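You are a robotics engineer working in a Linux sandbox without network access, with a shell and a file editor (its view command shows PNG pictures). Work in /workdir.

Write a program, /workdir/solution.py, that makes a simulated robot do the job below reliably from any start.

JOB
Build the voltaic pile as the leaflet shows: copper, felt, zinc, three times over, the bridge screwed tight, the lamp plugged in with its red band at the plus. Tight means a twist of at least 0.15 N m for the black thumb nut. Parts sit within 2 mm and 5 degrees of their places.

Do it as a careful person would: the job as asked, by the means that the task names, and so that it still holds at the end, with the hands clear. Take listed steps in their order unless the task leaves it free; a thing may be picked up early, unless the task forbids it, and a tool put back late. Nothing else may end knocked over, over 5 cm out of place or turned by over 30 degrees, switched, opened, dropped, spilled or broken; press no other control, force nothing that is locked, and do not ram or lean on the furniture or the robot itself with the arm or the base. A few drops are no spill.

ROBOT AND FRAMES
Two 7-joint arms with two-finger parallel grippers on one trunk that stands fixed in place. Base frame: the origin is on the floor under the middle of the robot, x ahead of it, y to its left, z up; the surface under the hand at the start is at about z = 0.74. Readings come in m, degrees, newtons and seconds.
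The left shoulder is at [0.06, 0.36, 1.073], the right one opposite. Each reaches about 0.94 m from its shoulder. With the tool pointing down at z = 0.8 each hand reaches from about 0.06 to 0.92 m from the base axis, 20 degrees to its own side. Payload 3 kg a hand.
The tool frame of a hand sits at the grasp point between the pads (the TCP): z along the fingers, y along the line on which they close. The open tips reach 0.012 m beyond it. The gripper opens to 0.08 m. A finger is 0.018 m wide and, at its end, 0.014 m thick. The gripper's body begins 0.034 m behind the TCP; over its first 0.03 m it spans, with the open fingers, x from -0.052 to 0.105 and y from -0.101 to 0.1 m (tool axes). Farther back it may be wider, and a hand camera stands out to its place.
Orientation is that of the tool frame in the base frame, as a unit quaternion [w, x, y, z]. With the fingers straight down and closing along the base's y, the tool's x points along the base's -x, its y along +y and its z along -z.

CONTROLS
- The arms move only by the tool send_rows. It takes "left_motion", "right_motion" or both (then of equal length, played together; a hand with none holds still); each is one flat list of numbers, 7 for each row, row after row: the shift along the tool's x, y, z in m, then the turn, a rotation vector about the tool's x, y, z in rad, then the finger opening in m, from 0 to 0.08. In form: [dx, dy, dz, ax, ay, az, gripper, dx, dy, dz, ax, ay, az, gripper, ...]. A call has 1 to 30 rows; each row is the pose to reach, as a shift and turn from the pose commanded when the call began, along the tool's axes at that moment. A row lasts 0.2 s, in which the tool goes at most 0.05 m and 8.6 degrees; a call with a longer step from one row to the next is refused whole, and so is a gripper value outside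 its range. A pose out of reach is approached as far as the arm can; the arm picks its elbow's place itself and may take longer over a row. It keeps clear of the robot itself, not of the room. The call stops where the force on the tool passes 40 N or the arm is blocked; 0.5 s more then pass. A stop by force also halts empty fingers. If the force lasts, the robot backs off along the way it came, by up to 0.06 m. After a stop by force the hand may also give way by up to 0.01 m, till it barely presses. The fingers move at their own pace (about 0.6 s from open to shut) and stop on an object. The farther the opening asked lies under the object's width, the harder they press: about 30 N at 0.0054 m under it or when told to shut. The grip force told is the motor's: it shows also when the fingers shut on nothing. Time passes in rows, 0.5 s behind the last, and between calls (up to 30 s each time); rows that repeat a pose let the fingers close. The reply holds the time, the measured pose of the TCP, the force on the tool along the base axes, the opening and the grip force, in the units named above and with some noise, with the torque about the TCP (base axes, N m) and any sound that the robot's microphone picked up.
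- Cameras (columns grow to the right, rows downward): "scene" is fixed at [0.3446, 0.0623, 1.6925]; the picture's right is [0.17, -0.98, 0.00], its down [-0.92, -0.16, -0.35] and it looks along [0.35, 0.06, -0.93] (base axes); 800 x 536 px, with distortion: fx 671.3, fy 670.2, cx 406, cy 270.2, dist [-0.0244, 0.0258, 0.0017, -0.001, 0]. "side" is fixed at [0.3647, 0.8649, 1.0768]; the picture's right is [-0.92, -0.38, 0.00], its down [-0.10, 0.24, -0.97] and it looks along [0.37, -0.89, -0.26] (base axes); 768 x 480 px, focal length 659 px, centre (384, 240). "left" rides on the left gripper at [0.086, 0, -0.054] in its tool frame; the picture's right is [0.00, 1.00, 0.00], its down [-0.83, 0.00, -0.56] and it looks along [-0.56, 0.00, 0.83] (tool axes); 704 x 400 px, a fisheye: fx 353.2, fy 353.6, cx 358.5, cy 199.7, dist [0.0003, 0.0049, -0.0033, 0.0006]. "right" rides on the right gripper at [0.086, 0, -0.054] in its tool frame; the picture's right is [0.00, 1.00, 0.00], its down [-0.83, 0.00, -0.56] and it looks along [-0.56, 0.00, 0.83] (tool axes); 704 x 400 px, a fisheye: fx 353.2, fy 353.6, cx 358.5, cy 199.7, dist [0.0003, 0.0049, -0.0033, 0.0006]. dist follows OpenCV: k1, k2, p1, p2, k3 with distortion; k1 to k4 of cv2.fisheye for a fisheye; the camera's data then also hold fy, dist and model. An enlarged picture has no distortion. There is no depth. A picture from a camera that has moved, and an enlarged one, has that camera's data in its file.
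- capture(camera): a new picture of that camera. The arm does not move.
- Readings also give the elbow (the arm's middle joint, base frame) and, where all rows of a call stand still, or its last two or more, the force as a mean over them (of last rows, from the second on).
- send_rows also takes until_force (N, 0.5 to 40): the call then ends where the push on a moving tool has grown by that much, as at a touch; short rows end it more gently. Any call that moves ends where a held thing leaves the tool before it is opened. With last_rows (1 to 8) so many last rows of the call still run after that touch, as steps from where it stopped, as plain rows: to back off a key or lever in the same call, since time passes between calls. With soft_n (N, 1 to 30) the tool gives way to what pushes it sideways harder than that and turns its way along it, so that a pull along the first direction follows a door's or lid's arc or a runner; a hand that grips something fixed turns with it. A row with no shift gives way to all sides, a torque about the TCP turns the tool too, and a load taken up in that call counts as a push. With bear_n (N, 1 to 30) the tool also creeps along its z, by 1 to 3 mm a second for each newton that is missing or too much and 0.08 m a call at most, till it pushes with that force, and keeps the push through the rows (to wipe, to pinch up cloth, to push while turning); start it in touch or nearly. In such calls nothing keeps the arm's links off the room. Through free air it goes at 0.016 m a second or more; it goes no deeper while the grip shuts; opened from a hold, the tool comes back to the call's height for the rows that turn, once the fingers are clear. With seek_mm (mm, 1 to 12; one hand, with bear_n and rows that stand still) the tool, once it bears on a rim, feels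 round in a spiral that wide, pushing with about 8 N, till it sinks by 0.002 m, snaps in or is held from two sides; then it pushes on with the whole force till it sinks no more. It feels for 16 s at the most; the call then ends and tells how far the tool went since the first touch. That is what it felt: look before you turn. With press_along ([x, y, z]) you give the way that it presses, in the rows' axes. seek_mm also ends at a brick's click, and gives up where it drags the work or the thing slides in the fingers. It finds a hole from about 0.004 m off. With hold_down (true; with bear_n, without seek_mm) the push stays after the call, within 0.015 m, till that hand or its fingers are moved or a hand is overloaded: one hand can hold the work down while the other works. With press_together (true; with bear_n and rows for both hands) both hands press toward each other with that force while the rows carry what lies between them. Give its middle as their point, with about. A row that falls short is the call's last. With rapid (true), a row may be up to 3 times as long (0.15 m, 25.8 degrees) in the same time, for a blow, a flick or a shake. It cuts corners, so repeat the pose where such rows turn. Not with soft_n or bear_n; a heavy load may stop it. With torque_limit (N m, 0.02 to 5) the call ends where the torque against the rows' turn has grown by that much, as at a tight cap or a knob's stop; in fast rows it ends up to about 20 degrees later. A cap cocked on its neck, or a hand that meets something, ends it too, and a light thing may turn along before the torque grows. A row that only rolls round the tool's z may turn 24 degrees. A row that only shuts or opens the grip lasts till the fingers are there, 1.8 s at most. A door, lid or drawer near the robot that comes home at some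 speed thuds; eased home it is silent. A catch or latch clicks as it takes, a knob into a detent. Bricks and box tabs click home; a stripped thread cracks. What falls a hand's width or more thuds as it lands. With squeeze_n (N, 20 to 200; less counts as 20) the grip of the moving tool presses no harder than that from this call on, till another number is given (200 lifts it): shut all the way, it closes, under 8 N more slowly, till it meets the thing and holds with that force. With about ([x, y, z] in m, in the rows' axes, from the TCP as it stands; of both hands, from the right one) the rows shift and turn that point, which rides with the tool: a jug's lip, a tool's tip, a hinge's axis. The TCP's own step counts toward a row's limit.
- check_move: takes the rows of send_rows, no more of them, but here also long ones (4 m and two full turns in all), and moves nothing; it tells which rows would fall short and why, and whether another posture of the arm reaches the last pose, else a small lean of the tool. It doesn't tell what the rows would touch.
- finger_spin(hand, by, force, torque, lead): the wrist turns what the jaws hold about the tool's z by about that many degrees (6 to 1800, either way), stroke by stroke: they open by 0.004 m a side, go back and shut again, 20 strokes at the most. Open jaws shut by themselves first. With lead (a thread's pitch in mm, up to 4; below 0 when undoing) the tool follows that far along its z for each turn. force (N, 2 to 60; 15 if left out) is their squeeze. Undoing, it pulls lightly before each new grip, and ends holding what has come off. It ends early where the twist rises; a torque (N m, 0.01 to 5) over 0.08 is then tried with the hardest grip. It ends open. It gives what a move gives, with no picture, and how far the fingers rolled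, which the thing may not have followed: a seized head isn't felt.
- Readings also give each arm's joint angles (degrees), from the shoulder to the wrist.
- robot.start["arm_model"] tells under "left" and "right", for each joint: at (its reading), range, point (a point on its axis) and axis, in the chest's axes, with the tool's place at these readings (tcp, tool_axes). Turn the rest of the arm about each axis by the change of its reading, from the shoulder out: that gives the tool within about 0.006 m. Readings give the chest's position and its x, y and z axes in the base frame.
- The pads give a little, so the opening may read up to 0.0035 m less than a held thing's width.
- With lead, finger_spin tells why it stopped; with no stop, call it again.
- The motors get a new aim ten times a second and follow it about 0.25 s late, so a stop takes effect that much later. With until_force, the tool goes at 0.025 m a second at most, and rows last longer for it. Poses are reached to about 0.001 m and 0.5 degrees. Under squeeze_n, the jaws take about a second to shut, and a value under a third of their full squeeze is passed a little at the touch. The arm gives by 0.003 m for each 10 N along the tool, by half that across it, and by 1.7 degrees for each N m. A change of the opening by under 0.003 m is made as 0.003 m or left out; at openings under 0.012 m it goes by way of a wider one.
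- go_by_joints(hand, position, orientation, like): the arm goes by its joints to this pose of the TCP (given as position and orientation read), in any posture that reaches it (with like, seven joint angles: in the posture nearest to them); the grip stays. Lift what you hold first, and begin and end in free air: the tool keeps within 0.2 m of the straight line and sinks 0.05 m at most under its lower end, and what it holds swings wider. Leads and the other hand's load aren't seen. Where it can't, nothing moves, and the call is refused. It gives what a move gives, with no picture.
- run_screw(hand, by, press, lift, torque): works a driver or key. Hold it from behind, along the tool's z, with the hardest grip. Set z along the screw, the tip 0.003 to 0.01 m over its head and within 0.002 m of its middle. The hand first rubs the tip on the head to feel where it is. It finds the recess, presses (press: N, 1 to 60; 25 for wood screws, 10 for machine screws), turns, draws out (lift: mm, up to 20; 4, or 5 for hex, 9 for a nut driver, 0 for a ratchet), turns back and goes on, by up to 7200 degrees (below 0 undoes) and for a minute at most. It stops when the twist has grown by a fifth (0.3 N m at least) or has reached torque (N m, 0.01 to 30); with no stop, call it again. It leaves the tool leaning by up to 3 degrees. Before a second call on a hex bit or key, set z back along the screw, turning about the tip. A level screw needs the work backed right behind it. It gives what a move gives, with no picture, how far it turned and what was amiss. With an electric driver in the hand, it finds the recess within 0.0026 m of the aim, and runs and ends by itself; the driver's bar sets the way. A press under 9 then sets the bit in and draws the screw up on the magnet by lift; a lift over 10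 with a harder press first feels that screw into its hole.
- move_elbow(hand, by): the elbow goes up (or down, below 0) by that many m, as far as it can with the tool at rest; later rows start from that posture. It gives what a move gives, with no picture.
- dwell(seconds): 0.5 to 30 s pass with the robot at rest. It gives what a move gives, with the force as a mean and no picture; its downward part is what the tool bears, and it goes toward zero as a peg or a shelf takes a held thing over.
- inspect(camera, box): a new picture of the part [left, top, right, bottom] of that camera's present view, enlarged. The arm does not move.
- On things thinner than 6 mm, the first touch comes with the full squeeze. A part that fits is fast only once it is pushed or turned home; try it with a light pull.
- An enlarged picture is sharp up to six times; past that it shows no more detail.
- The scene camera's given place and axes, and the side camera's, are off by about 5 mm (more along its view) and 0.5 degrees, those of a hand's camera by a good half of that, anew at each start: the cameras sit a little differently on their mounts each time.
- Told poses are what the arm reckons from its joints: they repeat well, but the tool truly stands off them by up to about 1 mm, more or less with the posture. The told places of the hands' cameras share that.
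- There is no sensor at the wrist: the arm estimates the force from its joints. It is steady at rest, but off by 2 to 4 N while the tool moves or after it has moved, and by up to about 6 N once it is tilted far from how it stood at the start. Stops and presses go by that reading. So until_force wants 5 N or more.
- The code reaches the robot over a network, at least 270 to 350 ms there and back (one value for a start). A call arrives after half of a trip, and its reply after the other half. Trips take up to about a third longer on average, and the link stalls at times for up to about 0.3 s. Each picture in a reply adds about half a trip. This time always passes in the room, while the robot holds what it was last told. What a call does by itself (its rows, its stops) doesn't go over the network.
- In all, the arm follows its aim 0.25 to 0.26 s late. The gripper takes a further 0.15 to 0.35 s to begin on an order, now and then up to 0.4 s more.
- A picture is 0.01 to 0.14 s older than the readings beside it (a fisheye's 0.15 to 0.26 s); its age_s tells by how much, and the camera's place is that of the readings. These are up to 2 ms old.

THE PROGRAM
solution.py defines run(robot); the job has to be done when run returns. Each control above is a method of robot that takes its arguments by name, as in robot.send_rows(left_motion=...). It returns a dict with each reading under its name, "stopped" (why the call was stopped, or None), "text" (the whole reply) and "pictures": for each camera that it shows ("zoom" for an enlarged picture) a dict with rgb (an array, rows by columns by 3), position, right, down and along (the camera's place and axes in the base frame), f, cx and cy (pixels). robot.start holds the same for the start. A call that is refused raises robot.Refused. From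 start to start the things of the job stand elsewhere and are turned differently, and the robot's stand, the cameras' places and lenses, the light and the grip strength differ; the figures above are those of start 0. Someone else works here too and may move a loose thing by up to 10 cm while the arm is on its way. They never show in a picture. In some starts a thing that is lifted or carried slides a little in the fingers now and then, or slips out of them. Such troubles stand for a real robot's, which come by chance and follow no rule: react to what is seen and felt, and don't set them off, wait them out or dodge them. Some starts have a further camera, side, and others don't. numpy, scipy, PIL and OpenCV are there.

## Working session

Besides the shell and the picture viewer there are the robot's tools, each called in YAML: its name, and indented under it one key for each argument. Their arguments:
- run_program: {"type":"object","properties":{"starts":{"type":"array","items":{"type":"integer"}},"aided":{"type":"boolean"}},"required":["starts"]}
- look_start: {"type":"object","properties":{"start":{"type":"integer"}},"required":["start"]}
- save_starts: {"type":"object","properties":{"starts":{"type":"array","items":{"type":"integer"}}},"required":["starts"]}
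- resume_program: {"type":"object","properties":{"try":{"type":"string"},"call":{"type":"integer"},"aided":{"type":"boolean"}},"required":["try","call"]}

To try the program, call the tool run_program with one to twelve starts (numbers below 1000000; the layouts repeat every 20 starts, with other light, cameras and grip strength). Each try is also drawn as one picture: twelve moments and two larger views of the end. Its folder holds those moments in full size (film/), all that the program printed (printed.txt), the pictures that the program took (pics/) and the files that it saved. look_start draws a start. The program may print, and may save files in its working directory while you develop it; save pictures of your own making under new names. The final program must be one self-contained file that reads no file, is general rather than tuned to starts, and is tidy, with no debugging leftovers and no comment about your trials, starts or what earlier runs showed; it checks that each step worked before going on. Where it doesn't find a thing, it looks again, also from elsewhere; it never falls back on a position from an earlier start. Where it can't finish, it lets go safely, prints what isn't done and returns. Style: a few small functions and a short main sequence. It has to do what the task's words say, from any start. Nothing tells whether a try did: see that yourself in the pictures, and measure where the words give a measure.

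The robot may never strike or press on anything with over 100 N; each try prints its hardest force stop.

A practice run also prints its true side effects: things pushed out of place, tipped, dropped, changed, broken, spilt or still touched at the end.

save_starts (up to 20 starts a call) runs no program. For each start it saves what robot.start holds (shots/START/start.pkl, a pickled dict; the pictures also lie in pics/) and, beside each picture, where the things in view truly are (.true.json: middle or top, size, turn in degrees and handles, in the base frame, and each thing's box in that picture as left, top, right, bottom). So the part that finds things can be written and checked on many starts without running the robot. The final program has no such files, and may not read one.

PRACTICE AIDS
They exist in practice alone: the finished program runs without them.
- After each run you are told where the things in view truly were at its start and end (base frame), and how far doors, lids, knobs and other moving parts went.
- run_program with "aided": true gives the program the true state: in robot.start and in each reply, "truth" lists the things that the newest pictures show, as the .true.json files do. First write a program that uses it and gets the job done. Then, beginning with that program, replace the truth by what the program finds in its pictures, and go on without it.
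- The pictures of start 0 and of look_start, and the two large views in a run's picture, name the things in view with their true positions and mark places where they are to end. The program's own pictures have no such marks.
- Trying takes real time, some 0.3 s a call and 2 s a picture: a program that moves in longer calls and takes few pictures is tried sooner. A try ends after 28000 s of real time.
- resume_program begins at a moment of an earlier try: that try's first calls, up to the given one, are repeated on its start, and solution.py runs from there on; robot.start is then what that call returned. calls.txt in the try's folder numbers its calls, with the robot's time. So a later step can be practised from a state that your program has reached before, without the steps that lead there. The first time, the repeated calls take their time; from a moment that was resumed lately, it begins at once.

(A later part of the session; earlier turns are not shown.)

```bash
cd /workdir/dev; wc -l p*.py; cat p1_geometry.py p2_models.py
```

```text
    94 p1_geometry.py
   196 p2_models.py
   189 p3_vision.py
   213 p4_arm.py
   274 p5_bench.py
   275 p6_job.py
  1241 prog.py
    18 px.py
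  2500 total
"""Builds the voltaic pile: nine discs, the bridge, two thumb nuts and the lamp plug.

Everything is found with the hand cameras, by fitting small models of the parts to the pictures.
Poses are 4 x 4 matrices in metres; the models are written in millimetres.
"""
import re
from collections import Counter
from contextlib import suppress
from dataclasses import dataclass, field, replace
from itertools import product

import cv2
import numpy as np
from scipy.ndimage import maximum_filter
from scipy.optimize import least_squares
from scipy.spatial.transform import Rotation

MM = 0.001
TABLE = 0.74
TWIST = 0.25       # N m for the nuts, well over the 0.15 asked for
X, Y, Z = np.eye(3)
inv = np.linalg.inv


class Mishap(Exception):
    """A step didn't go as planned."""


# ---------------------------------------------------------------- poses

def pose(position=(0, 0, 0), rotation=np.eye(3)):
    T = np.eye(4)
    T[:3, :3], T[:3, 3] = rotation, position
    return T


def shift(x=0, y=0, z=0):
    """A shift in millimetres."""
    return pose(np.array([x, y, z]) * MM)


def turn(axis, degrees):
    return pose(rotation=Rotation.from_euler(axis, degrees, degrees=True).as_matrix())


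def nudge(T, steps, axes=np.eye(3)):
    """T shifted (mm) and turned (degrees) about its own origin; steps holds six numbers or rows of six."""
    steps = np.asarray(steps, float)
    out = np.tile(T, steps.shape[:-1] + (1, 1))
    out[..., :3, 3] += steps[..., :3] @ axes.T * MM
    out[..., :3, :3] = Rotation.from_rotvec(steps[..., 3:] @ axes.T, degrees=True).as_matrix() @ T[:3, :3]
    return out


def difference(A, B):
    """The nudge that takes pose A to pose B."""
    return np.r_[(B[:3, 3] - A[:3, 3]) / MM, Rotation.from_matrix(B[:3, :3] @ A[:3, :3].T).as_rotvec(degrees=True)]


def carry(T, points):
    """Points moved by a pose, or by each of a stack of poses."""
    return points @ np.swapaxes(T[..., :3, :3], -1, -2) + T[..., None, :3, 3]


def unit(v):
    return v / (np.linalg.norm(v, axis=-1, keepdims=True) + 1e-12)


def angle(a, b):
    return np.degrees(np.arccos(np.clip(np.sum(a * b, -1), -1, 1)))


def gap(A, B):
    """How far two poses differ, in mm and in degrees."""
    return np.linalg.norm(difference(A, B).reshape(2, 3), axis=1)


def apart(A, B):
    """The level distance between two poses, in mm."""
    return np.hypot(*(A[:2, 3] - B[:2, 3])) / MM


def heading(T):
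    """The turn about the vertical, told by the pose's y axis."""
    return np.degrees(np.arctan2(-T[..., 0, 1], T[..., 1, 1]))


def levelled(T, within=180):
    """T with its steepest axis set upright, if that takes less than so many degrees."""
    axis = T[:3, np.argmax(abs(T[2, :3]))]
    axis = axis * np.sign(axis[2])
    return nudge(T, [0, 0, 0, *unit(np.cross(axis, Z)) * angle(axis, Z)]) if angle(axis, Z) < within else T


# ---------------------------------------------------------------- models of the things
# An edge row: point, tangent, a normal that must face the camera, one that must face away,
# the colour by which the inside differs (zero: any), and an outward offset for rounded edges.
# A paint row: point, normal, area and colour class.

ANY, LIGHTER, REDDER = np.zeros(3), np.ones(3) / 1.7, np.array([0.8, -0.4, -0.4])
GREY, DARK, PALE, BLUE, COPPER, BRASS, RED = range(7)
FACES = (X, -X, Y, -Y, Z, -Z)

POST_X, STUD_X, SOCKET_X = -62, 12, 78   # along the stand, whose origin is the middle of its top
PLATE_TOP, POST_TOP = 4.5, 59
ON_POST = 9.5                            # so far down the post a disc is safe to let go
STAND_TOP, BOARD_TOP, PEG_TOP, HOLDER_TOP = 20, 8, 16.5, 25.5   # over the table
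PIN, PITCH, THREAD = 14, 1.25, 8.5       # the plug's pins' length; the nuts' pitch and way down


def line(a, b, colour=ANY, radius=0, front=ANY, back=ANY, step=1.5):
    a, b = np.array(a, float), np.array(b, float)
    n = max(2, int(np.linalg.norm(b - a) / step))
    points = a + (b - a) * (np.arange(n)[:, None] + 0.5) / n
    return np.hstack([points * MM, np.tile([*unit(b - a), *front, *back, *colour, radius * MM], (n, 1))])


def rod(a, b, radius, colour=ANY, step=1.5):
    return np.vstack([line(a, b, colour, radius, step=step), line(b, a, colour, radius, step=step)])


def ring(centre, radius, colour=ANY, n=32, side=None, round_by=0):
    """A level circle; side may limit it to its "near" or "far" half."""
    a = np.arange(n) * 2 * np.pi / n
    out = np.column_stack([np.cos(a), np.sin(a), 0 * a])
    return np.hstack([(centre + radius * out) * MM, np.cross(Z, out), out * (side == "near"), out * (side == "far"),
                      np.tile([*colour, round_by * MM], (n, 1))])


def rectangle(x, y, z, colour=ANY, step=2, far_side=False):
    corners = np.array([(-x, -y, z), (x, -y, z), (x, y, z), (-x, y, z), (-x, -y, z)])
    return np.vstack([line(a, b, colour, back=np.cross(unit(b - a), Z) * far_side, step=step)
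                      for a, b in zip(corners, corners[1:])])


def outline(middle, half, corner):
    """The edges of a box with rounded corners, each one visible where it is part of the outline."""
    edges = []
    for front, back in product(FACES, FACES):
        if np.cross(front, back).any():
            centre = middle + (front + back) * np.subtract(half, corner)
            reach = np.cross(front, back) * np.subtract(half, 1.5)
            edges.append(line(centre - reach, centre + reach, ANY, corner, front, back))
    return np.vstack(edges)


def wire(corners, colour):
    points = np.array([(x, y, 0.6) for x, y in corners])
    return np.vstack([rod(a + 3 * unit(b - a), b - 3 * unit(b - a), 0.7, colour, 2.5)
                      for a, b in zip(points, points[1:])])


def patch(centre, u, v, colour, step=4.0, weight=1):
    """A painted rectangle with the half sides u and v; it faces along u x v."""
    nu, nv = (max(1, round(2 * np.linalg.norm(side) / step)) for side in (u, v))
    normal = np.cross(u, v)
    return np.array([[*(centre + ((2 * i + 1) / nu - 1) * u + ((2 * j + 1) / nv - 1) * v) * MM, *unit(normal),
                      weight * 4 * np.linalg.norm(normal) / (nu * nv), colour]
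                     for i in range(nu) for j in range(nv)])


def round_patch(centre, inner, outer, colour, weight=1):
    rows = patch(np.array(centre, float), outer * X, outer * Y, colour, outer / 5, weight)
    radius = np.linalg.norm(rows[:, :3] / MM - centre, axis=1)
    return rows[(radius > inner) & (radius < outer)]


@dataclass
class Model:
    edges: np.ndarray
    paint: np.ndarray
    half: tuple                 # half the size of its body, mm
    seed: tuple                 # the colour class to look for, and half the width of that spot
    levels: tuple               # heights over the table at which it may rest, the likeliest first
    symmetry: int = 360         # it is the same after a turn by so many degrees
    rests: tuple = (np.eye(4),)
    middle: np.ndarray = field(default_factory=lambda: np.zeros(3))

    def centre(self, T):
        return T[:3, :3] @ self.middle * MM + T[:3, 3]

    def level(self, T):
        """How high its body's lowest point is over the table, in mm."""
        return (self.centre(T)[2] - TABLE) / MM - abs(T[2, :3]) @ self.half

    def turned_like(self, T, other):
        """Of the poses that look the same as T, the one that is nearest to the other."""
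        return T @ turn("z", self.symmetry * round(heading(inv(T) @ other) / self.symmetry))

    def squashed(self, width):
        """A soft thing as it looks between jaws that are so far apart."""
        edges = self.edges.copy()
        edges[:, 1] *= width / (2 * self.half[1])
        return replace(self, edges=edges)


def disc_model(colour, thickness):
    rim = (thickness - 0.5) * Z
    edges = np.vstack([ring(rim, 21.5, n=64, side="far", round_by=0.45),
                       ring(0.5 * Z, 21.5, n=64, side="near", round_by=0.45),
                       ring(thickness * Z, 21.5, n=16, side="near"), ring(rim, 22, n=16, side="near"),
                       ring(thickness * Z, 4.53)])
    return Model(edges, round_patch(thickness * Z, 5, 22, colour), (22, 22, thickness / 2), (colour, 21),
                 (PEG_TOP, 0, BOARD_TOP, STAND_TOP), 1, middle=thickness / 2 * Z)


def nut_model():
    edges = np.vstack([ring(14 * Z, 12, n=48), ring(14 * Z, 4.35, -LIGHTER, 40), ring(4.4 * Z, 12.5, n=24, side="near")])
    paint = np.vstack([round_patch(14 * Z, 0, 12, GREY)] + [
        patch(12 * out + 9 * Z, 4.7 * np.cross(Z, out), 4.5 * Z, DARK)
        for out in (turn("z", a)[:3, 0] for a in range(0, 360, 45))])
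    return Model(edges, paint, (12.5, 12.5, 7), (GREY, 13), (BOARD_TOP, 0, STAND_TOP), 1, middle=7 * Z)


def bridge_model():
    edges = np.vstack([outline(2 * Z, (51, 11, 2), 0.5), rectangle(50.8, 10.8, 3.8, step=4),
                       ring((-37, 0, 4), 4.7), ring((37, 0, 4), 4.7)])
    paint = patch(4 * Z, 51 * X, 11 * Y, BRASS)
    paint = paint[np.hypot(abs(paint[:, 0]) - 37 * MM, paint[:, 1]) > 5 * MM]
    return Model(edges, paint, (51, 11, 2), (BRASS, 25), (PEG_TOP, 0, BOARD_TOP, STAND_TOP), 180, middle=2 * Z)


def plug_model():
    """The origin lies between the roots of the pins, z points to the lamp and y to the red band."""
    def banded(rows):
        return (rows[:, 1] > 10.9 * MM) & (rows[:, 2] > 8.3 * MM)

    half, middle = np.array([10.45, 18, 11]), 11 * Z
    body, band = outline(middle, half, 1.15), outline(middle, half, 0.4)
    edges = [body[~banded(body)], band[banded(band)], rod(24.5 * Z, 29 * Z, 4, REDDER, 1),
             line((-9, 10.9, 22), (9, 10.9, 22), REDDER, front=Z), line((9, 18, 8.3), (-9, 18, 8.3), REDDER, front=Y)]
    for s in (1, -1):
        edges += [rod((0, 9.5 * s, -6), (0, 9.5 * s, -12), 2, step=0.7),
                  line(*[(10.45 * s, 10.9, 21), (10.45 * s, 10.9, 9.5)][::s], REDDER, front=s * X, step=1),
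                  line(*[(10.45 * s, 11.5, 8.3), (10.45 * s, 17, 8.3)][::s], REDDER, front=s * X, step=1)]
    paint = np.vstack([patch(middle + face * half, np.roll(face, 1) * half, np.cross(face, np.roll(face, 1)) * half,
                             PALE, 4.5) for face in FACES])
    paint[banded(paint), 6:] = paint[banded(paint), 6:] * [2, 0] + [0, RED]
    lamp = [patch(28 * Z + 3 * out, 3 * np.cross(Z, out), 4 * Z, RED, weight=2) for out in FACES[:4]]
    lying = [shift(-11 * s, 0, 10.45) @ turn("y", 90 * s) for s in (1, -1)]
    lying += [shift(0, 11 * s, 18) @ turn("x", 90 * s) for s in (1, -1)]
    return Model(np.vstack(edges), np.vstack([paint, *lamp]), tuple(half), (RED, 6),
                 (0, BOARD_TOP, STAND_TOP, HOLDER_TOP), 360, (shift(z=HOLDER_TOP), *lying), middle)


def stand_model():
    edges = [wire([(-61.1, 18.3), (-55.6, 45), (50, 45), (70.2, 15.7)], REDDER),
             wire([(21.9, -9), (40.1, -30), (60, -28), (70.4, -15.6)], LIGHTER),
             rectangle(109.65, 59.7, -2.5, -LIGHTER, 6, far_side=True),
             rod((POST_X, 0, 25), (POST_X, 0, 52), 4, step=2)]
    edges += [ring((SOCKET_X, y, 0), 3.17, LIGHTER, 16) for y in (-9.5, 9.5)]
    edges += [rod((77.65, 34.5, 0) + 3 * arm, (77.65, 34.5, 0) + 8 * arm, 2, REDDER) for arm in (X, Y, -X, -Y)]
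    edges += [rod((x, -45.5, 0), (x, -51.5, 0), 0.85, LIGHTER) for x in (-36.4, -28.5, -16.7, -2.6, 4.8, 7.8, 14.4)]
    edges += [rod((a, y, 0), (b, y, 0), 0.7, LIGHTER) for a, b, y in (
        (-35, -31.5, -51.5), (-31.5, -25.5, -45), (9, 12.5, -51.5), (15.5, 19.5, -51.5), (15.5, 19.5, -45))]
    top = patch(0 * Z, 110 * X, 60 * Y, DARK, 10)
    paint = [top[np.hypot(top[:, 0] - POST_X * MM, top[:, 1]) > 18 * MM],
             patch(np.array([78, 34.5, 0]), 2 * X, 8 * Y, RED, weight=10),
             patch(np.array([78, 34.5, 0]), 8 * X, 2 * Y, RED, weight=10),
             round_patch((POST_X, 0, PLATE_TOP), 5, 17, BRASS, 2)]
    return Model(np.vstack(edges), np.vstack(paint), (110, 60, 10), (DARK, 70), (0,), rests=(shift(z=STAND_TOP),),
                 middle=-10 * Z)


def holder_model():
    """The wooden block that takes the plug's pins; the origin is the middle of its top."""
    edges = np.vstack([rectangle(14.9, 21.9, 0)] + [ring((0, y, 0), 3.27, -LIGHTER) for y in (-9.5, 9.5)])
    return Model(edges, None, (15, 22, 9), None, (BOARD_TOP,), 180, middle=-9 * Z)


MODELS = {"copper": disc_model(COPPER, 4), "felt": disc_model(BLUE, 6), "zinc": disc_model(PALE, 4),
          "bridge": bridge_model(), "nut": nut_model(), "plug": plug_model(),
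          "stand": stand_model(), "holder": holder_model()}


def block(x, y, z=0):
    return np.array(list(product((-x, x), (-y, y), (0, z)))) * MM


def drum(radius, z=0):
    return np.array([(radius * np.cos(a), radius * np.sin(a), h) for a in np.arange(0, 6.2, 0.3) for h in (0, z)]) * MM


def solids(kind):
    """A part as sets of points that span its convex pieces."""
    x, y, z = MODELS[kind].half
    body = drum(x, 2 * z) if MODELS[kind].symmetry == 1 else block(x, y, 2 * z)
    return [body, block(2, 11.5, -PIN), drum(4, 33)] if kind == "plug" else [body]
```

```bash
cd /workdir/dev; cat p3_vision.py
```

```text
# ---------------------------------------------------------------- seeing

def tones(rgb):
    """Lightness, redness and yellowness."""
    q = np.log(np.maximum(rgb, 0) + 6)
    return q.mean(-1), q[..., 0] - q[..., 1], (q[..., 0] + q[..., 1]) / 2 - q[..., 2]


def ramp(value, low, high):
    return np.clip((value - low) / (high - low), 0, 1)


class View:
    """A picture of a hand camera. base and fix correct its told pose; wood is the table's tint in it."""

    def __init__(self, picture, base=np.eye(4), fix=np.eye(4), wood=None):
        axes = np.column_stack([picture["right"], picture["down"], picture["along"]])
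        self.told = base @ pose(picture["position"], Rotation.from_matrix(axes).as_matrix())
        self.pose = self.told @ fix
        self.focal = np.array([picture["f"], picture.get("fy", picture["f"])])
        self.centre = np.array([picture["cx"], picture["cy"]]) - 0.25
        self.fisheye = [*picture["dist"][::-1], 1] if picture.get("model") == "fisheye" else None
        self.image = cv2.GaussianBlur(picture["rgb"].astype(np.float32), (0, 0), 0.7)
        self.size = np.array(self.image.shape[1::-1])
        light, red, yellow = tones(self.image)
        self.wood = wood or (np.median(red[:230, 100:-100]), np.median(yellow[:230, 100:-100]))
        red, yellow = red - self.wood[0], yellow - self.wood[1]
        wooden = (abs(red - 0.05) < 0.12) & (abs(yellow - 0.08) < 0.17)
        light = light - np.median(light[wooden] if wooden.any() else light)
        grey = ramp(yellow, -0.1, -0.2) * ramp(yellow, -0.7, -0.55) * ramp(red, 0.05, -0.05)
        glare = ramp(self.image[..., 0], 235, 250) * ramp(light, 0.1, 0.2) * ramp(yellow, -0.12, -0.02)
        brass, scarlet = ramp(yellow - red, 0.25, 0.45), ramp(red - yellow, 0.1, 0.3) * ramp(red, 0.1, 0.25)
        copper = np.maximum(ramp(red + yellow, 0.38, 0.5), glare) * (1 - brass) * (1 - scarlet)
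        self.colours = np.stack([grey, grey * ramp(light, -0.15, -0.35), grey * ramp(light, -0.7, -0.5),
                                 ramp(yellow, -0.55, -0.7), copper, np.maximum(brass, 0.6 * glare), scarlet])

    def project(self, points):
        c = (points - self.pose[:3, 3]) @ self.pose[:3, :3]
        if self.fisheye is None:
            scale = 1 / np.maximum(c[..., 2], MM)
        else:
            r = np.hypot(c[..., 0], c[..., 1]) + 1e-12
            theta = np.arctan2(r, c[..., 2])
            scale = theta * np.polyval(self.fisheye, theta ** 2) / r
        return c[..., :2] * scale[..., None] * self.focal + self.centre

    def inside(self, pixels, margin=3):
        return ((pixels > margin) & (pixels < self.size - 1 - margin)).all(-1)

    def colour_at(self, colour, points):
        """How much the points look like that colour class, from 0 to 1; 0.4 out of view."""
        pixels = self.project(points)
        col, row = np.moveaxis(np.clip(pixels + 0.5, 0, self.size - 1).astype(int), -1, 0)
        return np.where(self.inside(pixels, 0), self.colours[colour, row, col], 0.4)


def paint_match(view, model, poses):
    """For each pose: the area that has the model's colours less the area that hasn't, and the share that has."""
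    points = carry(poses, model.paint[:, :3])
    to_eye = view.pose[:3, 3] - points
    facing = np.sum(model.paint[:, 3:6] @ np.swapaxes(poses[..., :3, :3], -1, -2) * to_eye, -1)
    area = model.paint[:, 6] * np.maximum(facing, 0) / np.linalg.norm(to_eye, axis=-1) ** 3
    right = np.sum(area * view.colour_at(model.paint[:, 7].astype(int), points), -1)
    return 2 * right - area.sum(-1), right / (area.sum(-1) + 1e-9)


def edge_points(view, edges, T):
    """Where the edges lie as the camera sees them, their outward directions, and which are visible."""
    R = T[:3, :3].T
    points = carry(T, edges[:, :3])
    to_eye = unit(view.pose[:3, 3] - points)
    outward = unit(np.cross(edges[:, 3:6] @ R, to_eye))
    visible = (np.sum(edges[:, 6:9] @ R * to_eye, 1) >= 0) & (np.sum(edges[:, 9:12] @ R * to_eye, 1) <= 0)
    return points + outward * edges[:, 15:], outward, visible


def seek_edges(view, edges, T, reach):
    """Looks across each edge, reach mm to both sides. Gives for the edges that it finds: their rows,
    the pixels found, the normals and the pixels per mm; and how many edges were in view."""
    points, outward, visible = edge_points(view, edges, T)
    pixels = view.project(points)
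    visible &= view.inside(pixels)
    tangent = unit(view.project(points + edges[:, 3:6] @ T[:3, :3].T * MM) - pixels)
    normal = tangent[:, ::-1] * [1, -1]
    scale = np.sum(normal * (view.project(points + outward * MM) - pixels), 1)
    normal, scale = normal * np.sign(scale)[:, None], np.abs(scale) + 1e-9
    n = int(np.clip(2 * reach * np.median(scale), 3, 120)) + 3
    across = np.arange(-n, n + 1) / 2
    strip = (pixels[:, None] + across[:, None] * normal[:, None]).astype(np.float32)
    profile = sum(cv2.remap(view.image, strip + np.float32(side * tangent[:, None]), None, cv2.INTER_CUBIC,
                            borderMode=cv2.BORDER_REPLICATE) for side in (-1.5, 0, 1.5)) / 3
    slope, colour, across = (profile[:, :-4] - profile[:, 4:]) / 2, edges[:, 12:15], across[3:-3]
    strength = np.where(colour.any(1)[:, None], np.einsum("nsc,nc->ns", slope, colour), np.linalg.norm(slope, axis=2))
    before, here, after = strength[:, :-2], strength[:, 1:-1], strength[:, 2:]
    peaks = np.where((here >= before) & (here > after) & (here > 3), here * np.exp(-(across / across[-1]) ** 2), 0)
    found = visible & peaks.any(1)
    best = peaks.argmax(1)[found]
    a, b, c = before[found, best], here[found, best], after[found, best]
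    offset = across[best] + (a - c) / (a - 2 * b + c) / 4
    return edges[found], pixels[found] + offset[:, None] * normal[found], normal[found], scale[found], visible.sum()


def fit(view, model, start, spread, reaches=(3, 2, 1, 0.6), axes=np.eye(3)):
    """Fits the model's edges to the picture. spread tells how far start may be off (mm and degrees, along axes).
    Gives the pose and the share of the edges in view that fit."""
    x, prior = np.zeros(6), 1 / np.square(spread)
    for reach in reaches:
        rows, pixels, normal, scale, in_view = seek_edges(view, model.edges, nudge(start, x, axes), reach)
        if len(rows) < 12:
            return start, 0.0

        def misses(step):
            seen = view.project(edge_points(view, rows, nudge(start, step, axes))[0])
            return np.sum((seen - pixels) * normal, 1) / scale

        noise = 0.1 + 0.3 / scale
        miss = misses(x)
        J = np.column_stack([(misses(x + 0.01 * e) - miss) / 0.01 for e in np.eye(6)])
        for _ in range(5):
            weight = 40 / len(rows) / noise ** 2 / (1 + (miss / np.maximum(noise, reach / 4)) ** 2)
            step = -np.linalg.solve(J.T * weight @ J + np.diag(prior), J.T @ (weight * miss) + prior * x)
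            x, miss = x + step, miss + J @ step
    return nudge(start, x, axes), np.sum(abs(miss) < 0.2 + 0.4 / scale) / max(in_view, len(model.edges) / 8)


def best_fit(view, model, start, spread, axes=np.eye(3), enough=0.7):
    """Like fit, but begins anew from poses round about for as long as the result is poor."""
    random, best = np.random.default_rng(0), (start, 0.0)
    for tries in range(16):
        begin = nudge(start, random.normal(size=6) * spread * min(tries, 1), axes)
        best = max(best, fit(view, model, begin, spread, (4, 2.5, 1.5, 1, 0.6), axes), key=lambda found: found[1])
        if best[1] > enough:
            break
    return best


def seeds(view, model, around, radius):
    """Spots of the model's colour and size, as points at the height of its top."""
    colour, size = model.seed
    step = max(2, size / 10)
    span = np.arange(-radius - 3 * size, radius + 3 * size, step) * MM
    grid = np.stack(np.broadcast_arrays(around[0] + span[:, None], around[1] + span,
                                        TABLE + (model.levels[0] + 2 * model.half[2]) * MM), -1)
    plane = view.colour_at(colour, grid).astype(np.float32)
    spot = cv2.GaussianBlur(plane, (0, 0), 0.5 * size / step) - cv2.GaussianBlur(plane, (0, 0), 1.3 * size / step)
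    peaks = (spot == maximum_filter(spot, int(2 * size / step))) & (spot > 0.12)
    peaks &= view.inside(view.project(grid)) & (np.linalg.norm(grid[..., :2] - around[:2], axis=-1) < radius * MM)
    return grid[peaks][np.argsort(-spot[peaks])[:10]]


def paint_fit(view, model, seed, rest):
    """The pose near a seed in which the model, resting in that way, covers its colours best."""
    size, random = max(model.half), np.random.default_rng(0)
    offsets = np.linspace(-1, 1, 7) * (18 if model.seed[0] == RED else size / 4)
    steps = [(dx, dy, 0, 0, 0, yaw) for dx, dy, yaw in product(offsets, offsets, range(0, model.symmetry, 15))]
    poses = nudge(pose((*seed[:2], TABLE + model.levels[0] * MM)), steps) @ rest
    for scale in 0.75 ** np.arange(9):
        best = poses[paint_match(view, model, poses)[0].argmax()]
        spread = np.array([size / 8, size / 8, 0, 0, 0, 5]) * scale
        poses = nudge(best, np.vstack([np.zeros(6), random.normal(size=(60, 6)) * spread]))
    return best


def settle(view, model, guess):
    """Fits a thing that is seen about as guessed. Most likely it lies flat at a known height, but it may lean."""
    ray, fits = model.centre(guess) - view.pose[:3, 3], []
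    for level in model.levels:
        start = shift(*ray / ray[2] * (level - model.level(guess))) @ guess
        for spread, doubt in (((3, 3, 0.1, 0.05, 0.05, 5), 0), ((5, 5, 4, 8, 8, 6), 0.15)):
            T, share = fit(view, model, start, spread, (3, 2, 1.4, 1, 0.6))
            doubt += 0.03 * (level != model.levels[0]) + (not -6 < model.level(T) < HOLDER_TOP + 1)
            fits.append((T, share * paint_match(view, model, T)[1] - doubt))
    return max(fits, key=lambda found: found[1])


def detect(view, model, around, radius, hints=()):
    """The things like the model within radius mm of a point: a list of (pose, quality), the best first."""
    guesses = [paint_fit(view, model, seed, rest) for seed, rest in product(seeds(view, model, around, radius), model.rests)]
    guesses = [guess for guess in guesses if paint_match(view, model, guess)[1] > 0.45] + [levelled(T, 30) for T in hints]
    found = [settle(view, model, guess) for guess in guesses]
    kept = []
    for T, quality in sorted(found, key=lambda item: -item[1]):
        ray = model.centre(T) - view.pose[:3, 3]
        offsets = [np.cross(model.centre(other) - model.centre(T), unit(ray)) for other, _ in kept]
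        if quality > 0.25 and all(np.linalg.norm(offset) > 1.8 * min(model.half[:2]) * MM for offset in offsets):
            kept.append((T, quality))
    return kept
```

```bash
cd /workdir/dev; cat p4_arm.py p5_bench.py
```

```text
# ---------------------------------------------------------------- one arm and its camera

CLEAR = TABLE + 0.1     # nothing of the kit reaches this height


def hand_pose(position, yaw, lean=0):
    """The tool pointing down. At yaw 0 its camera is on the robot's side; lean lifts the camera's side."""
    return pose(position) @ turn("z", yaw) @ turn("y", 180 + lean)


def hand_shape(jaws):
    """Points on the fingers, palm, camera and wrist, in the tool frame."""
    j = jaws / 2
    sheets = [(-9, 9, j - 3, j + 14.5, 12), (-9, 9, j, j + 16, -7), (-10, 10, j, j + 27, -20),
              (-21, 21, 0, 101, -34), (-31, -31, 0, 101, -50), (31, 31, 0, 101, -50), (-52, -28, 0, 18, -43),
              (38, 66, 0, 5, -76), (74, 74, 0, 13, -61), (84, 84, 0, 13, -54), (94, 94, 0, 13, -47), (102, 102, 0, 13, -57),
              (109, 109, 0, 13, -68)]
    points = [(x, y * side, z) for x0, x1, y0, y1, z in sheets for side in (1, -1)
              for x in np.linspace(x0, x1, int(np.ceil((x1 - x0) / 9)) + 1)
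              for y in np.linspace(y0, y1, int(np.ceil((y1 - y0) / 9)) + 1)]
    wrist = [(r * np.cos(a), r * np.sin(a), z) for r, z in ((48, -100), (65, -125), (70, -160), (70, -200), (70, -240))
             for a in np.arange(0, 6.2, 0.26)]
    return np.array(points + wrist) * MM


class Arm:
    def __init__(self, robot, side):
        self.robot, self.side, self.sign = robot, side, 1 if side == "left" else -1
        self.shoulder = np.add(robot.start["chest position"], [0.06, 0.36 * self.sign, 0])
        self.base, self.fix, self.wood = np.eye(4), np.eye(4), None
        self.jaws, self.load, self.held = 80, None, None     # the kind of part in the hand, and its pose there
        self.note(robot.start)
        self.lens = View(robot.start["pictures"][side])
        self.mount = inv(self.pose) @ self.lens.told

    def note(self, reply):
        w, x, y, z = reply[self.side + "_orientation"]
        self.pose = self.base @ pose(reply[self.side + "_position"], Rotation.from_quat([x, y, z, w]).as_matrix())
        self.opening, self.reply = reply[self.side + "_opening"] / MM, reply

    def bearing(self, point):
        ahead = point - self.shoulder
        return np.degrees(np.arctan2(ahead[..., 1], ahead[..., 0]))

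    def twist(self, T):
        """How far the wrist is turned from the middle of its range, and the yaw counted from that middle."""
        middle = self.bearing(T[..., :3, 3]) - 45 * self.sign
        twist = (heading(T) - middle + 180) % 360 - 180
        return twist, middle + twist

    def strain(self, T):
        """How awkward each pose is for the arm; infinite where it is out of reach."""
        along = T[..., :3, 2]
        flange = T[..., :3, 3] - 0.207 * along - self.shoulder
        wrist = flange - 0.088 * unit(flange - along * np.sum(flange * along, -1, keepdims=True))
        stretch = np.linalg.norm(wrist, axis=-1)
        forearm = unit(unit(wrist) - Z * np.clip(5 * (0.75 - stretch[..., None]), 0, 2))
        tilt = angle(along, -Z)
        twist = abs(self.twist(T)[0]) + 0.6 * tilt
        cost = (twist / 120) ** 2 + (tilt / 25) ** 2 + 3 * ramp(stretch, 0.69, 0.712) ** 2
        return np.where((twist < 155) & (tilt < 62) & (stretch < 0.712) & (angle(forearm, along) > 25), cost, np.inf)

    def send(self, poses, start, **options):
        """Plays the poses as rows; tells whether the call ran to its end."""
        steps = inv(start) @ np.array(poses)
        rows = np.column_stack([steps[:, :3, 3], Rotation.from_matrix(steps[:, :3, :3]).as_rotvec(),
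                                np.full(len(steps), self.jaws * MM)])
        self.note(self.robot.send_rows(**{self.side + "_motion": rows.ravel().tolist()}, **options))
        stopped = self.reply["stopped"] or ""
        if "left the tool" in stopped:
            self.note(self.robot.dwell(seconds=1.5))
        if self.load and self.opening < 10:
            self.load = None
            raise Mishap("the part slipped out of the fingers")
        return not stopped

    def move(self, goal, pace=40, **options):
        """Goes straight to the goal at pace mm a row, turning the way that the wrist allows."""
        start = self.pose
        if gap(start, goal)[1] < 0.35:
            goal = pose(goal[:3, 3], start[:3, :3])
        spin = self.twist(goal)[1] - self.twist(start)[1]
        way, lean = difference(start, goal)[:3], difference(start, turn("z", -spin) @ goal)[3:]
        n = int(np.ceil(max(np.linalg.norm(way) / pace, (abs(spin) + np.linalg.norm(lean)) / 8, 0.1)))
        poses = [nudge(nudge(start, [*way * s, *lean * s]), [0, 0, 0, 0, 0, spin * s]) for s in np.arange(n + 1) / n]
        poses += [poses[-1]] * 4
        batch = 6 if np.linalg.norm(lean) > 32 else 18 if abs(spin) > 90 else 30
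        for i in range(0, n, batch):
            if i and not options:
                self.lift_elbow()
            if not self.send(poses[i + 1:i + 1 + batch], poses[i], **options):
                return False
        return True

    def rise(self, height, pace=40, **options):
        return self.move(shift(z=height) @ self.pose, pace, **options)

    def press(self, force, rows, **options):
        """Pushes straight down with that force."""
        self.send([self.pose] * rows, self.pose, bear_n=force, press_along=(-self.pose[2, :3]).tolist(), **options)

    def height_over(self, T):
        return (self.pose[2, 3] - T[2, 3]) / MM

    def underside(self, T):
        """The height of the lowest point of the hand and its load."""
        lowest = carry(T, hand_shape(self.jaws))[:, 2].min()
        return min(lowest, carry(T @ self.held, np.vstack(solids(self.load)))[:, 2].min()) if self.load else lowest

    def reach(self, goal):
        for pace in (30 if self.load else 45, 20):
            self.move(goal, pace)
            if (gap(self.pose, goal) < 4).all():
                return
        raise Mishap(f"the {self.side} hand didn't get where it was sent")

    def lift_elbow(self):
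        """The elbow wanders sideways with use, where it could meet a wall."""
        ahead = unit((self.pose[:3, 3] - 0.2 * self.pose[:3, 2] - self.shoulder) * [1, 1, 0])
        if abs(np.cross(ahead, self.reply[self.side + "_elbow"] - self.shoulder)[2]) > 0.055:
            self.note(self.robot.move_elbow(hand=self.side, by=0.3))

    def travel(self, goal, jaws=None):
        """Goes to the goal by a way that leads over everything on the table; empty jaws open on the way."""
        height = CLEAR + max(T[2, 3] - self.underside(T) for T in (self.pose, goal))
        up, over = (shift(z=max(0, height - T[2, 3]) / MM) @ T for T in (self.pose, goal))
        far = apart(self.pose, goal) > 8 or gap(self.pose, goal)[1] > 8
        if far and gap(up, self.pose)[0] > 3:
            self.reach(up)
        if far:
            self.lift_elbow()
        if jaws and not self.load:
            self.jaws = jaws
        if far and gap(over, goal)[0] > 3:
            self.reach(over)
        self.reach(goal)

    def grip(self, opening):
        self.jaws = opening
        self.send([self.pose] * 2, self.pose)

    def spin(self, force):
        """Screws what is between the jaws down by up to two turns. Gives the fingers' turn, and whether it got hard."""
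        self.note(self.robot.finger_spin(hand=self.side, by=720, force=force, torque=TWIST, lead=PITCH))
        self.load, self.jaws = None, self.opening
        return self.reply.get("fingers rolled", 0), bool(re.search("twist|too hard", self.reply["stopped"] or ""))

    def let_go(self):
        opening, self.load = min(80, self.opening + (16 if self.load == "felt" else 10)), None
        self.grip(opening)

    def park(self):
        home = hand_pose((0.38, 0.03 + 0.41 * self.sign, 1.0), -30 * self.sign)
        if gap(self.pose, home)[0] > 20:
            self.travel(home)

    def watch(self, point, distance=280, yaw=0, lean=20):
        """Brings the camera to face the point from so many mm away, more slantwise where the reach is short."""
        for slant in range(0, 44, 4):
            T = turn("z", self.bearing(point)) @ turn("y", -slant) @ hand_pose((0, 0, 0), yaw, lean)
            camera = T @ self.mount
            T[:3, 3] = point - unit(camera[:3, 2] - 0.15 * camera[:3, 1]) * distance * MM - camera[:3, 3]
            T[2, 3] += max(0, CLEAR - self.underside(T))
            if self.strain(T) < 4 + slant / 4:
                break
        self.travel(T, 80)

    def look(self, point=None, radius=None):
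        """The whole picture, or an enlarged one of what lies within radius mm of the point."""
        if point is None:
            picture = self.robot.capture(camera=self.side)["pictures"][self.side]
        else:
            self.lens.pose = self.pose @ self.mount @ self.fix
            distance = np.linalg.norm(point - self.lens.pose[:3, 3]) / MM
            half = np.clip(self.lens.focal[0] * np.arctan2(radius, distance), 30, 199)
            middle = np.clip(self.lens.project(point), half, self.lens.size - half)
            box = [int(edge) for edge in (*middle - half, *middle + half)]
            picture = self.robot.inspect(camera=self.side, box=box)["pictures"]["zoom"]
        return View(picture, self.base, self.fix, self.wood)

    def look_at(self, model, T):
        return self.look(model.centre(T), min(130, 1.3 * max(model.half) + 10))


def calibrate(arm, stand):
    """Finds how the camera truly sits on the hand, from five views of the stand. Gives the stand's pose."""
    views = []
    for distance, yaw, lean in ((244, 0, 0), (222, -60, 0), (240, 0, 30), (233, 30, -10), (220, 60, 25)):
        arm.watch(stand[:3, 3], distance, yaw - 20 * arm.sign, lean)
        views.append(arm.look(stand[:3, 3], 120))
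    for spread in (5, 2, 1, 1):
        seen = []
        for view in views:
            view.pose = view.told @ arm.fix
            reaches = np.array([2, 1.4, 1, 0.6, 0.4, 0.3]) * (spread + 1)
            seen.append(inv(view.pose) @ fit(view, MODELS["stand"], stand, np.full(6, spread), reaches)[0])

        def misses(x):
            fix, place = nudge(np.eye(4), x[:6]), nudge(stand, [*x[6:9], 0, 0, x[9]])
            errors = [difference(place, view.told @ fix @ T) * [1, 1, 1, 2, 2, 2] for view, T in zip(views, seen)]
            return np.concatenate([*errors, x[:3] / 30, x[3:6] / 3])

        x = least_squares(misses, np.zeros(10), loss="soft_l1", f_scale=0.3).x
        arm.fix, stand = nudge(np.eye(4), x[:6]), nudge(stand, [*x[6:9], 0, 0, x[9]])
    if abs(misses(x)).mean() > 0.5:
        arm.fix = np.eye(4)
        raise Mishap("the views of the stand don't agree")
    lift = shift(z=(TABLE - stand[2, 3]) / MM + STAND_TOP)
    arm.base = lift @ arm.base
    arm.note(arm.reply)
    return lift @ stand


# ---------------------------------------------------------------- what stands and lies where

@dataclass(eq=False)
class Part:
    kind: str
    pose: np.ndarray
    quality: float = 1.0

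    def overlaps(self, other):
        a, b = MODELS[self.kind], MODELS[other.kind]
        return np.hypot(*(a.centre(self.pose) - b.centre(other.pose))[:2]) < 0.7 * (min(a.half[:2]) + min(b.half[:2])) * MM


def leaflet_steps():
    """The parts in the order in which they go on, each with its seat on the stand."""
    steps, height = [], PLATE_TOP
    for kind in ("copper", "felt", "zinc") * 3:
        steps.append(Part(kind, shift(POST_X, 0, height)))
        height += 2 * MODELS[kind].half[2]
    steps.append(Part("bridge", shift((POST_X + STUD_X) / 2, 0, height)))
    steps += [Part("nut", shift(x, 0, height + 4)) for x in (POST_X, STUD_X)]
    return steps + [Part("plug", shift(SOCKET_X))]


class Relief:
    """The heights of the things on the table. Behind them the leaflet leans back from x = wall."""
    CORNER, CELL = np.array([0.1, -0.9]), 2 * MM

    def __init__(self, things, wall):
        heights = np.full((900, 550), TABLE, np.float32)
        for points in sorted(things, key=lambda points: points[:, 2].max()):
            cv2.fillConvexPoly(heights, cv2.convexHull(self.cells(points)), points[:, 2].max())
        slope = TABLE + 1.25 * (self.CORNER[0] + np.arange(550) * self.CELL - wall)
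        heights = np.maximum(heights, slope.astype(np.float32))
        self.layers = [cv2.dilate(heights, cv2.getStructuringElement(cv2.MORPH_ELLIPSE, (n, n))) for n in (3, 7)]

    def cells(self, points):
        return np.clip((points[..., :2] - self.CORNER) / self.CELL + 0.5, 0, (549, 899)).astype(np.int32)

    def room(self, poses, points):
        """For each pose, the least height of the points over what is under them (mm): closely and widely taken."""
        points = carry(poses.astype(np.float32), points.astype(np.float32))
        col, row = np.moveaxis(self.cells(points), -1, 0)
        return [(points[..., 2] - layer[row, col]).min(-1) / MM for layer in self.layers]


class Bench:
    """The two arms, and all that they have seen."""

    def __init__(self, robot):
        self.arms = [Arm(robot, "left"), Arm(robot, "right")]
        self.todo, self.placed, self.loose, self.lost = leaflet_steps(), [], [], Counter()
        self.stand, self.holder, self.boards, self.wall = None, None, [], 1.0
        self.arm, self.aim, self.failed, self.tight = None, None, [], False
        self.last_seen = np.array([0.65, -0.4, TABLE])

    def use(self, arm):
        for other in self.arms:
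            if other is not arm:
                other.park()
        self.arm = arm
        return arm

    def arm_for(self, point):
        return self.arms[int(point[1] < 0.1)]

    def get_ready(self):
        for arm in self.arms:
            self.use(arm).watch(np.array([0.47, 0.2 * arm.sign, TABLE]))
            arm.wood = arm.look().wood
            self.stand = keep_trying(lambda: calibrate(arm, self.find_stand(arm)), 3)
        self.search()
        self.note_boards()
        if self.holder is None:
            raise Mishap("the bridge isn't to be seen")
        self.use(self.arm_for(self.holder[:3, 3])).watch(self.holder[:3, 3], 170)
        self.check_holder(self.arm)

    def find_stand(self, arm):
        for x, y, yaw in ((0.65, 0.08, 0), (0.6, -0.05, 30), (0.6, 0.2, -30), (0.5, 0.08, 0)):
            spot = np.array([x, y, TABLE])
            arm.watch(spot, 300, yaw)
            for T, _ in detect(arm.look(), MODELS["stand"], spot, 280):
                T = levelled(T)
                T, share = best_fit(arm.look_at(MODELS["stand"], T), MODELS["stand"], T, np.array([3, 3, 3, 1, 1, 2]), enough=0.5)
                if share > 0.35:
                    return levelled(T)
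        raise Mishap("the stand isn't to be seen")

    def check_stand(self, arm):
        """Measures the stand anew, and looks for it if it is gone. Gives the motion from its old pose to the new."""
        model, old = MODELS["stand"], self.stand
        T, share = best_fit(arm.look_at(model, old), model, old, np.array([2, 2, 0.2, 0.05, 0.05, 1]), enough=0.35)
        self.stand = T if share > 0.3 else self.find_stand(arm)
        self.stand[2, 3] = old[2, 3]
        return self.stand @ inv(old)

    def check_holder(self, arm):
        """Measures the plug's holder anew, unless it is hidden. Gives the motion from its old pose to the new."""
        model, old = MODELS["holder"], self.holder
        T, share = best_fit(arm.look(old[:3, 3], 45), model, old, np.array([5, 5, 0.5, 0.05, 0.05, 3]))
        self.holder = T if share > 0.5 else old
        return self.holder @ inv(old)

    def free_spot(self, arm):
        """A pose of the hand, upright, over bare table."""
        relief, spots = self.relief(), [np.array([x, y * arm.sign, TABLE]) for x in (0.47, 0.41) for y in (0.2, 0.1, 0.3)]
        spot = max(spots, key=lambda spot: relief.room(pose(spot), np.vstack([drum(r) for r in range(0, 110, 10)]))[1])
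        return hand_pose(spot, arm.bearing(spot))

    def over_stand(self, x, height, arms):
        """The arm that best reaches that point over the stand's middle line, and its pose with the jaws across the line."""
        hands = [hand_pose((self.stand @ shift(x, 0, height))[:3, 3], heading(self.stand) + yaw) for yaw in (0, 180)]
        return min(product(arms, hands), key=lambda way: (way[0].strain(way[1]), abs(way[0].twist(way[1])[0])))

    def missing(self):
        known = [part.kind for part in self.loose] + [arm.load for arm in self.arms]
        return Counter(step.kind for step in self.todo) - Counter(known)

    def search(self):
        """Looks the table over, beginning where something was last seen, till all parts are accounted for."""
        inner = [np.array([x, y, TABLE]) for x in (0.54, 0.73) for y in (-0.32, -0.14, 0.04, 0.22, 0.4)]
        outer = [np.array([x, y, TABLE]) for x in (0.37, 0.63, 0.8) for y in (-0.38, -0.22, -0.05, 0.13, 0.31, 0.5)]
        for spots, yaw in (([self.last_seen] * bool(self.boards), 0), (inner, 0), (outer, 40)):
            for spot in sorted(spots, key=lambda spot: np.linalg.norm((spot - self.last_seen) * [1, 2, 0])):
                self.lost &= self.missing()
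                if self.missing() == self.lost:
                    return
                with suppress(Mishap):
                    self.scan(spot, yaw)
        self.lost = self.missing()

    def scan(self, spot, yaw):
        """Renews what is known of the loose parts round a spot."""
        arm = self.use(self.arm_for(spot))
        arm.watch(spot, yaw=yaw * -arm.sign)
        view, found = arm.look(spot, 150), []
        for kind in Counter(step.kind for step in self.todo):
            for T, _ in detect(view, MODELS[kind], spot, 150):
                known = [part for part in self.loose if part.kind == kind and apart(part.pose, T) < 6 and part.quality > 0.6]
                if known or self.on_post(T):
                    found += known
                else:
                    found += [part for part in [look_closely(arm, kind, T)] if part and part.quality > 0.45]
        found += [part for part in self.loose if apart(part.pose, pose(spot)) > 90]
        self.loose = []
        for part in sorted(found, key=lambda part: -part.quality):
            if self.missing()[part.kind] and not any(map(part.overlaps, self.loose)):
                self.loose.append(part)

    def on_post(self, T):
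        return any(apart(T, self.stand @ shift(x)) < 15 for x in (POST_X, STUD_X))

    def note_boards(self):
        """The boards, their pegs and the plug's holder are where the parts first lie on them."""
        for part in self.loose:
            foot = pose([*part.pose[:2, 3], TABLE])
            if part.kind == "bridge":
                foot = foot @ turn("z", (heading(part.pose) + 90) % 180 - 90)
                self.holder = foot @ shift(-119, -4.5, HOLDER_TOP) @ turn("z", 90)
                self.boards += [carry(foot @ shift(-50, 15), block(111, 91, BOARD_TOP)), carry(self.holder, block(15, 22))]
                self.boards += [carry(foot @ shift(x), block(3.5, 17, 23)) for x in (-26.5, 21.5)]
            elif part.kind in ("copper", "felt", "zinc"):
                self.boards += [carry(foot, block(38, 38, BOARD_TOP)), carry(foot, drum(11, 21))]
        self.wall = max([points[:, 0].max() + 0.012 for points in self.boards] + [self.stand[0, 3] + 0.11])

    def relief(self, without=None):
        things = [carry(self.stand, block(110, 60)), carry(self.stand @ shift(STUD_X), drum(8, 46.5))]
        things += [carry(self.stand @ shift(x), drum(4, POST_TOP)) for x in (POST_X, STUD_X)]
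        things += [carry(self.stand @ step.pose, solid) for step in self.placed for solid in solids(step.kind)]
        things += [carry(part.pose, solid) for part in self.loose if part is not without for solid in solids(part.kind)]
        return Relief(things + self.boards, self.wall)


def look_closely(arm, kind, T):
    """The part that an enlarged picture shows at or near the pose, if any."""
    model = MODELS[kind]
    found = detect(arm.look_at(model, T), model, model.centre(T), 35, [T])
    return Part(kind, *found[0]) if found else None


def keep_trying(action, times):
    for _ in range(times - 1):
        try:
            return action()
        except Mishap as mishap:
            print(f"Trying again: {mishap}.")
    return action()


# ---------------------------------------------------------------- choosing hands and grips

def grips(kind):
    """The ways to hold a part: poses of the tool in the part's frame, and how little each one is liked."""
    model = MODELS[kind]
    if kind == "plug":
        ways = product((0,), range(0, 360, 90), range(0, 360, 10), (5.5, 3, 0.5))
    else:
        offsets = (0, -5, 5, -38, 38) if kind == "bridge" else (0,)
        ways = product(offsets, (0,), (0, -10, 10, -20, 20), (3.5,) if kind == "nut" else (4, model.half[2] - 1))
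    poses, dislikes = [], []
    for offset, yaw, lean, bite in ways:     # the fingertips go bite mm past the part's middle
        poses.append(shift(*model.middle + offset * X) @ turn("z", yaw) @ turn("y", 180 + lean) @ shift(z=bite - 12))
        dislikes.append(0.2 * abs(bite - 3.5) + abs(offset) / 20 + (yaw % 180 > 0))
    return np.array(poses), np.array(dislikes)


def jaws_for(kind, grip):
    """The opening that clears the part."""
    model = MODELS[kind]
    across = abs(grip[..., :3, 1]) if model.symmetry > 1 else Y
    return 2 * across @ model.half + 8


class Route:
    """The ways to get a part to its seat. It may be put down and taken anew on the bare table in front,
    to change hands or the grip, and the plug also upright in its holder."""

    def __init__(self, bench, step, source=None):
        self.bench, self.kind, self.relief = bench, step.kind, bench.relief(source)
        model = MODELS[step.kind]
        self.turns = np.array([turn("z", a) for a in range(0, 360, max(model.symmetry, 15))])
        seat = step.pose if step.kind in ("nut", "plug") else shift(step.pose[0, 3] / MM, 0, POST_TOP - ON_POST)
        stops = [("seat", bench.stand @ seat)]
        if step.kind == "plug":
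            stops += [("holder", bench.holder @ shift(z=3) @ turn("z", a)) for a in (0, 180)]
        for y in (-0.18, 0.03, 0.24):
            spots = [pose((x, y, TABLE)) for x in (0.47, 0.41)]
            free = [T for T in spots if self.relief.room(T, np.vstack([drum(r) for r in range(0, 70, 10)]))[1] > -1]
            places = [T @ turn("z", a) @ rest for T, a, rest in product(free[:1], range(0, model.symmetry, 30), model.rests)]
            stops += [("table", T) for T in places if model.level(T) < 1]
        self.names, self.stops = np.array([name for name, _ in stops]), np.array([T for _, T in stops])
        self.grips, dislikes = grips(step.kind)
        costs = np.array([self.stop_costs(arm, self.grips).min(1) for arm in bench.arms])     # arm, stop, grip
        self.to_go = np.where(self.names == "seat", 0, np.inf)
        for _ in range(4):
            self.in_hand = (costs + self.to_go[:, None]).min(1) + dislikes
            self.to_go = np.minimum(self.to_go, 6 + (costs + self.in_hand[:, None]).min((0, 2)))

    def costs(self, arm, places, grips):
        """How awkward it is to hold the part at each place, in each of its like turns, with each grip."""
        hands = places[:, None, None] @ self.turns[:, None] @ grips
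        costs = arm.strain(hands)
        jaws = np.broadcast_to(jaws_for(self.kind, grips).round(), costs.shape)
        for opening in np.unique(jaws):
            open_to = np.isfinite(costs) & (jaws == opening)
            close, wide = self.relief.room(hands[open_to], hand_shape(opening))
            costs[open_to] += np.where(close > 0.4, 2 * ramp(wide, 0.4, -2) + 0.5 * ramp(wide, 4, 0), np.inf)
        for side, T in self.bench.failed:
            near = (np.linalg.norm(hands[..., :3, 3] - T[:3, 3], axis=-1) < 0.02) & (angle(hands[..., :3, 0], T[:3, 0]) < 25)
            costs += 3 * near * (side == arm.side)
        return costs

    def stop_costs(self, arm, grips):
        costs = self.costs(arm, self.stops, grips)
        tilt = angle(grips[:, :3, 2], -Z)
        centred = np.linalg.norm(grips[:, :2, 3], axis=1) < 2 * MM
        costs[0] += np.where((tilt < 4) & centred if self.kind == "nut" else tilt < 32, 0, np.inf)
        return costs

    def best_pick(self, part):
        """The cost, the arm and the grip for taking the part from where it lies."""
        costs = np.array([self.costs(arm, part.pose[None], self.grips)[0] for arm in self.bench.arms])
        costs += self.in_hand[:, None]
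        arm, copy, grip = np.unravel_index(costs.argmin(), costs.shape)
        return costs.min(), self.bench.arms[arm], self.turns[copy] @ self.grips[grip]

    def best_stop(self, arm):
        """Where the part in the hand should go next: the stop's name and the part's pose there."""
        costs = self.stop_costs(arm, inv(arm.held)[None])[..., 0] + self.to_go[:, None]
        stop, copy = np.unravel_index(costs.argmin(), costs.shape)
        return (self.names[stop], self.stops[stop] @ self.turns[copy]) if np.isfinite(costs.min()) else (None, None)
```

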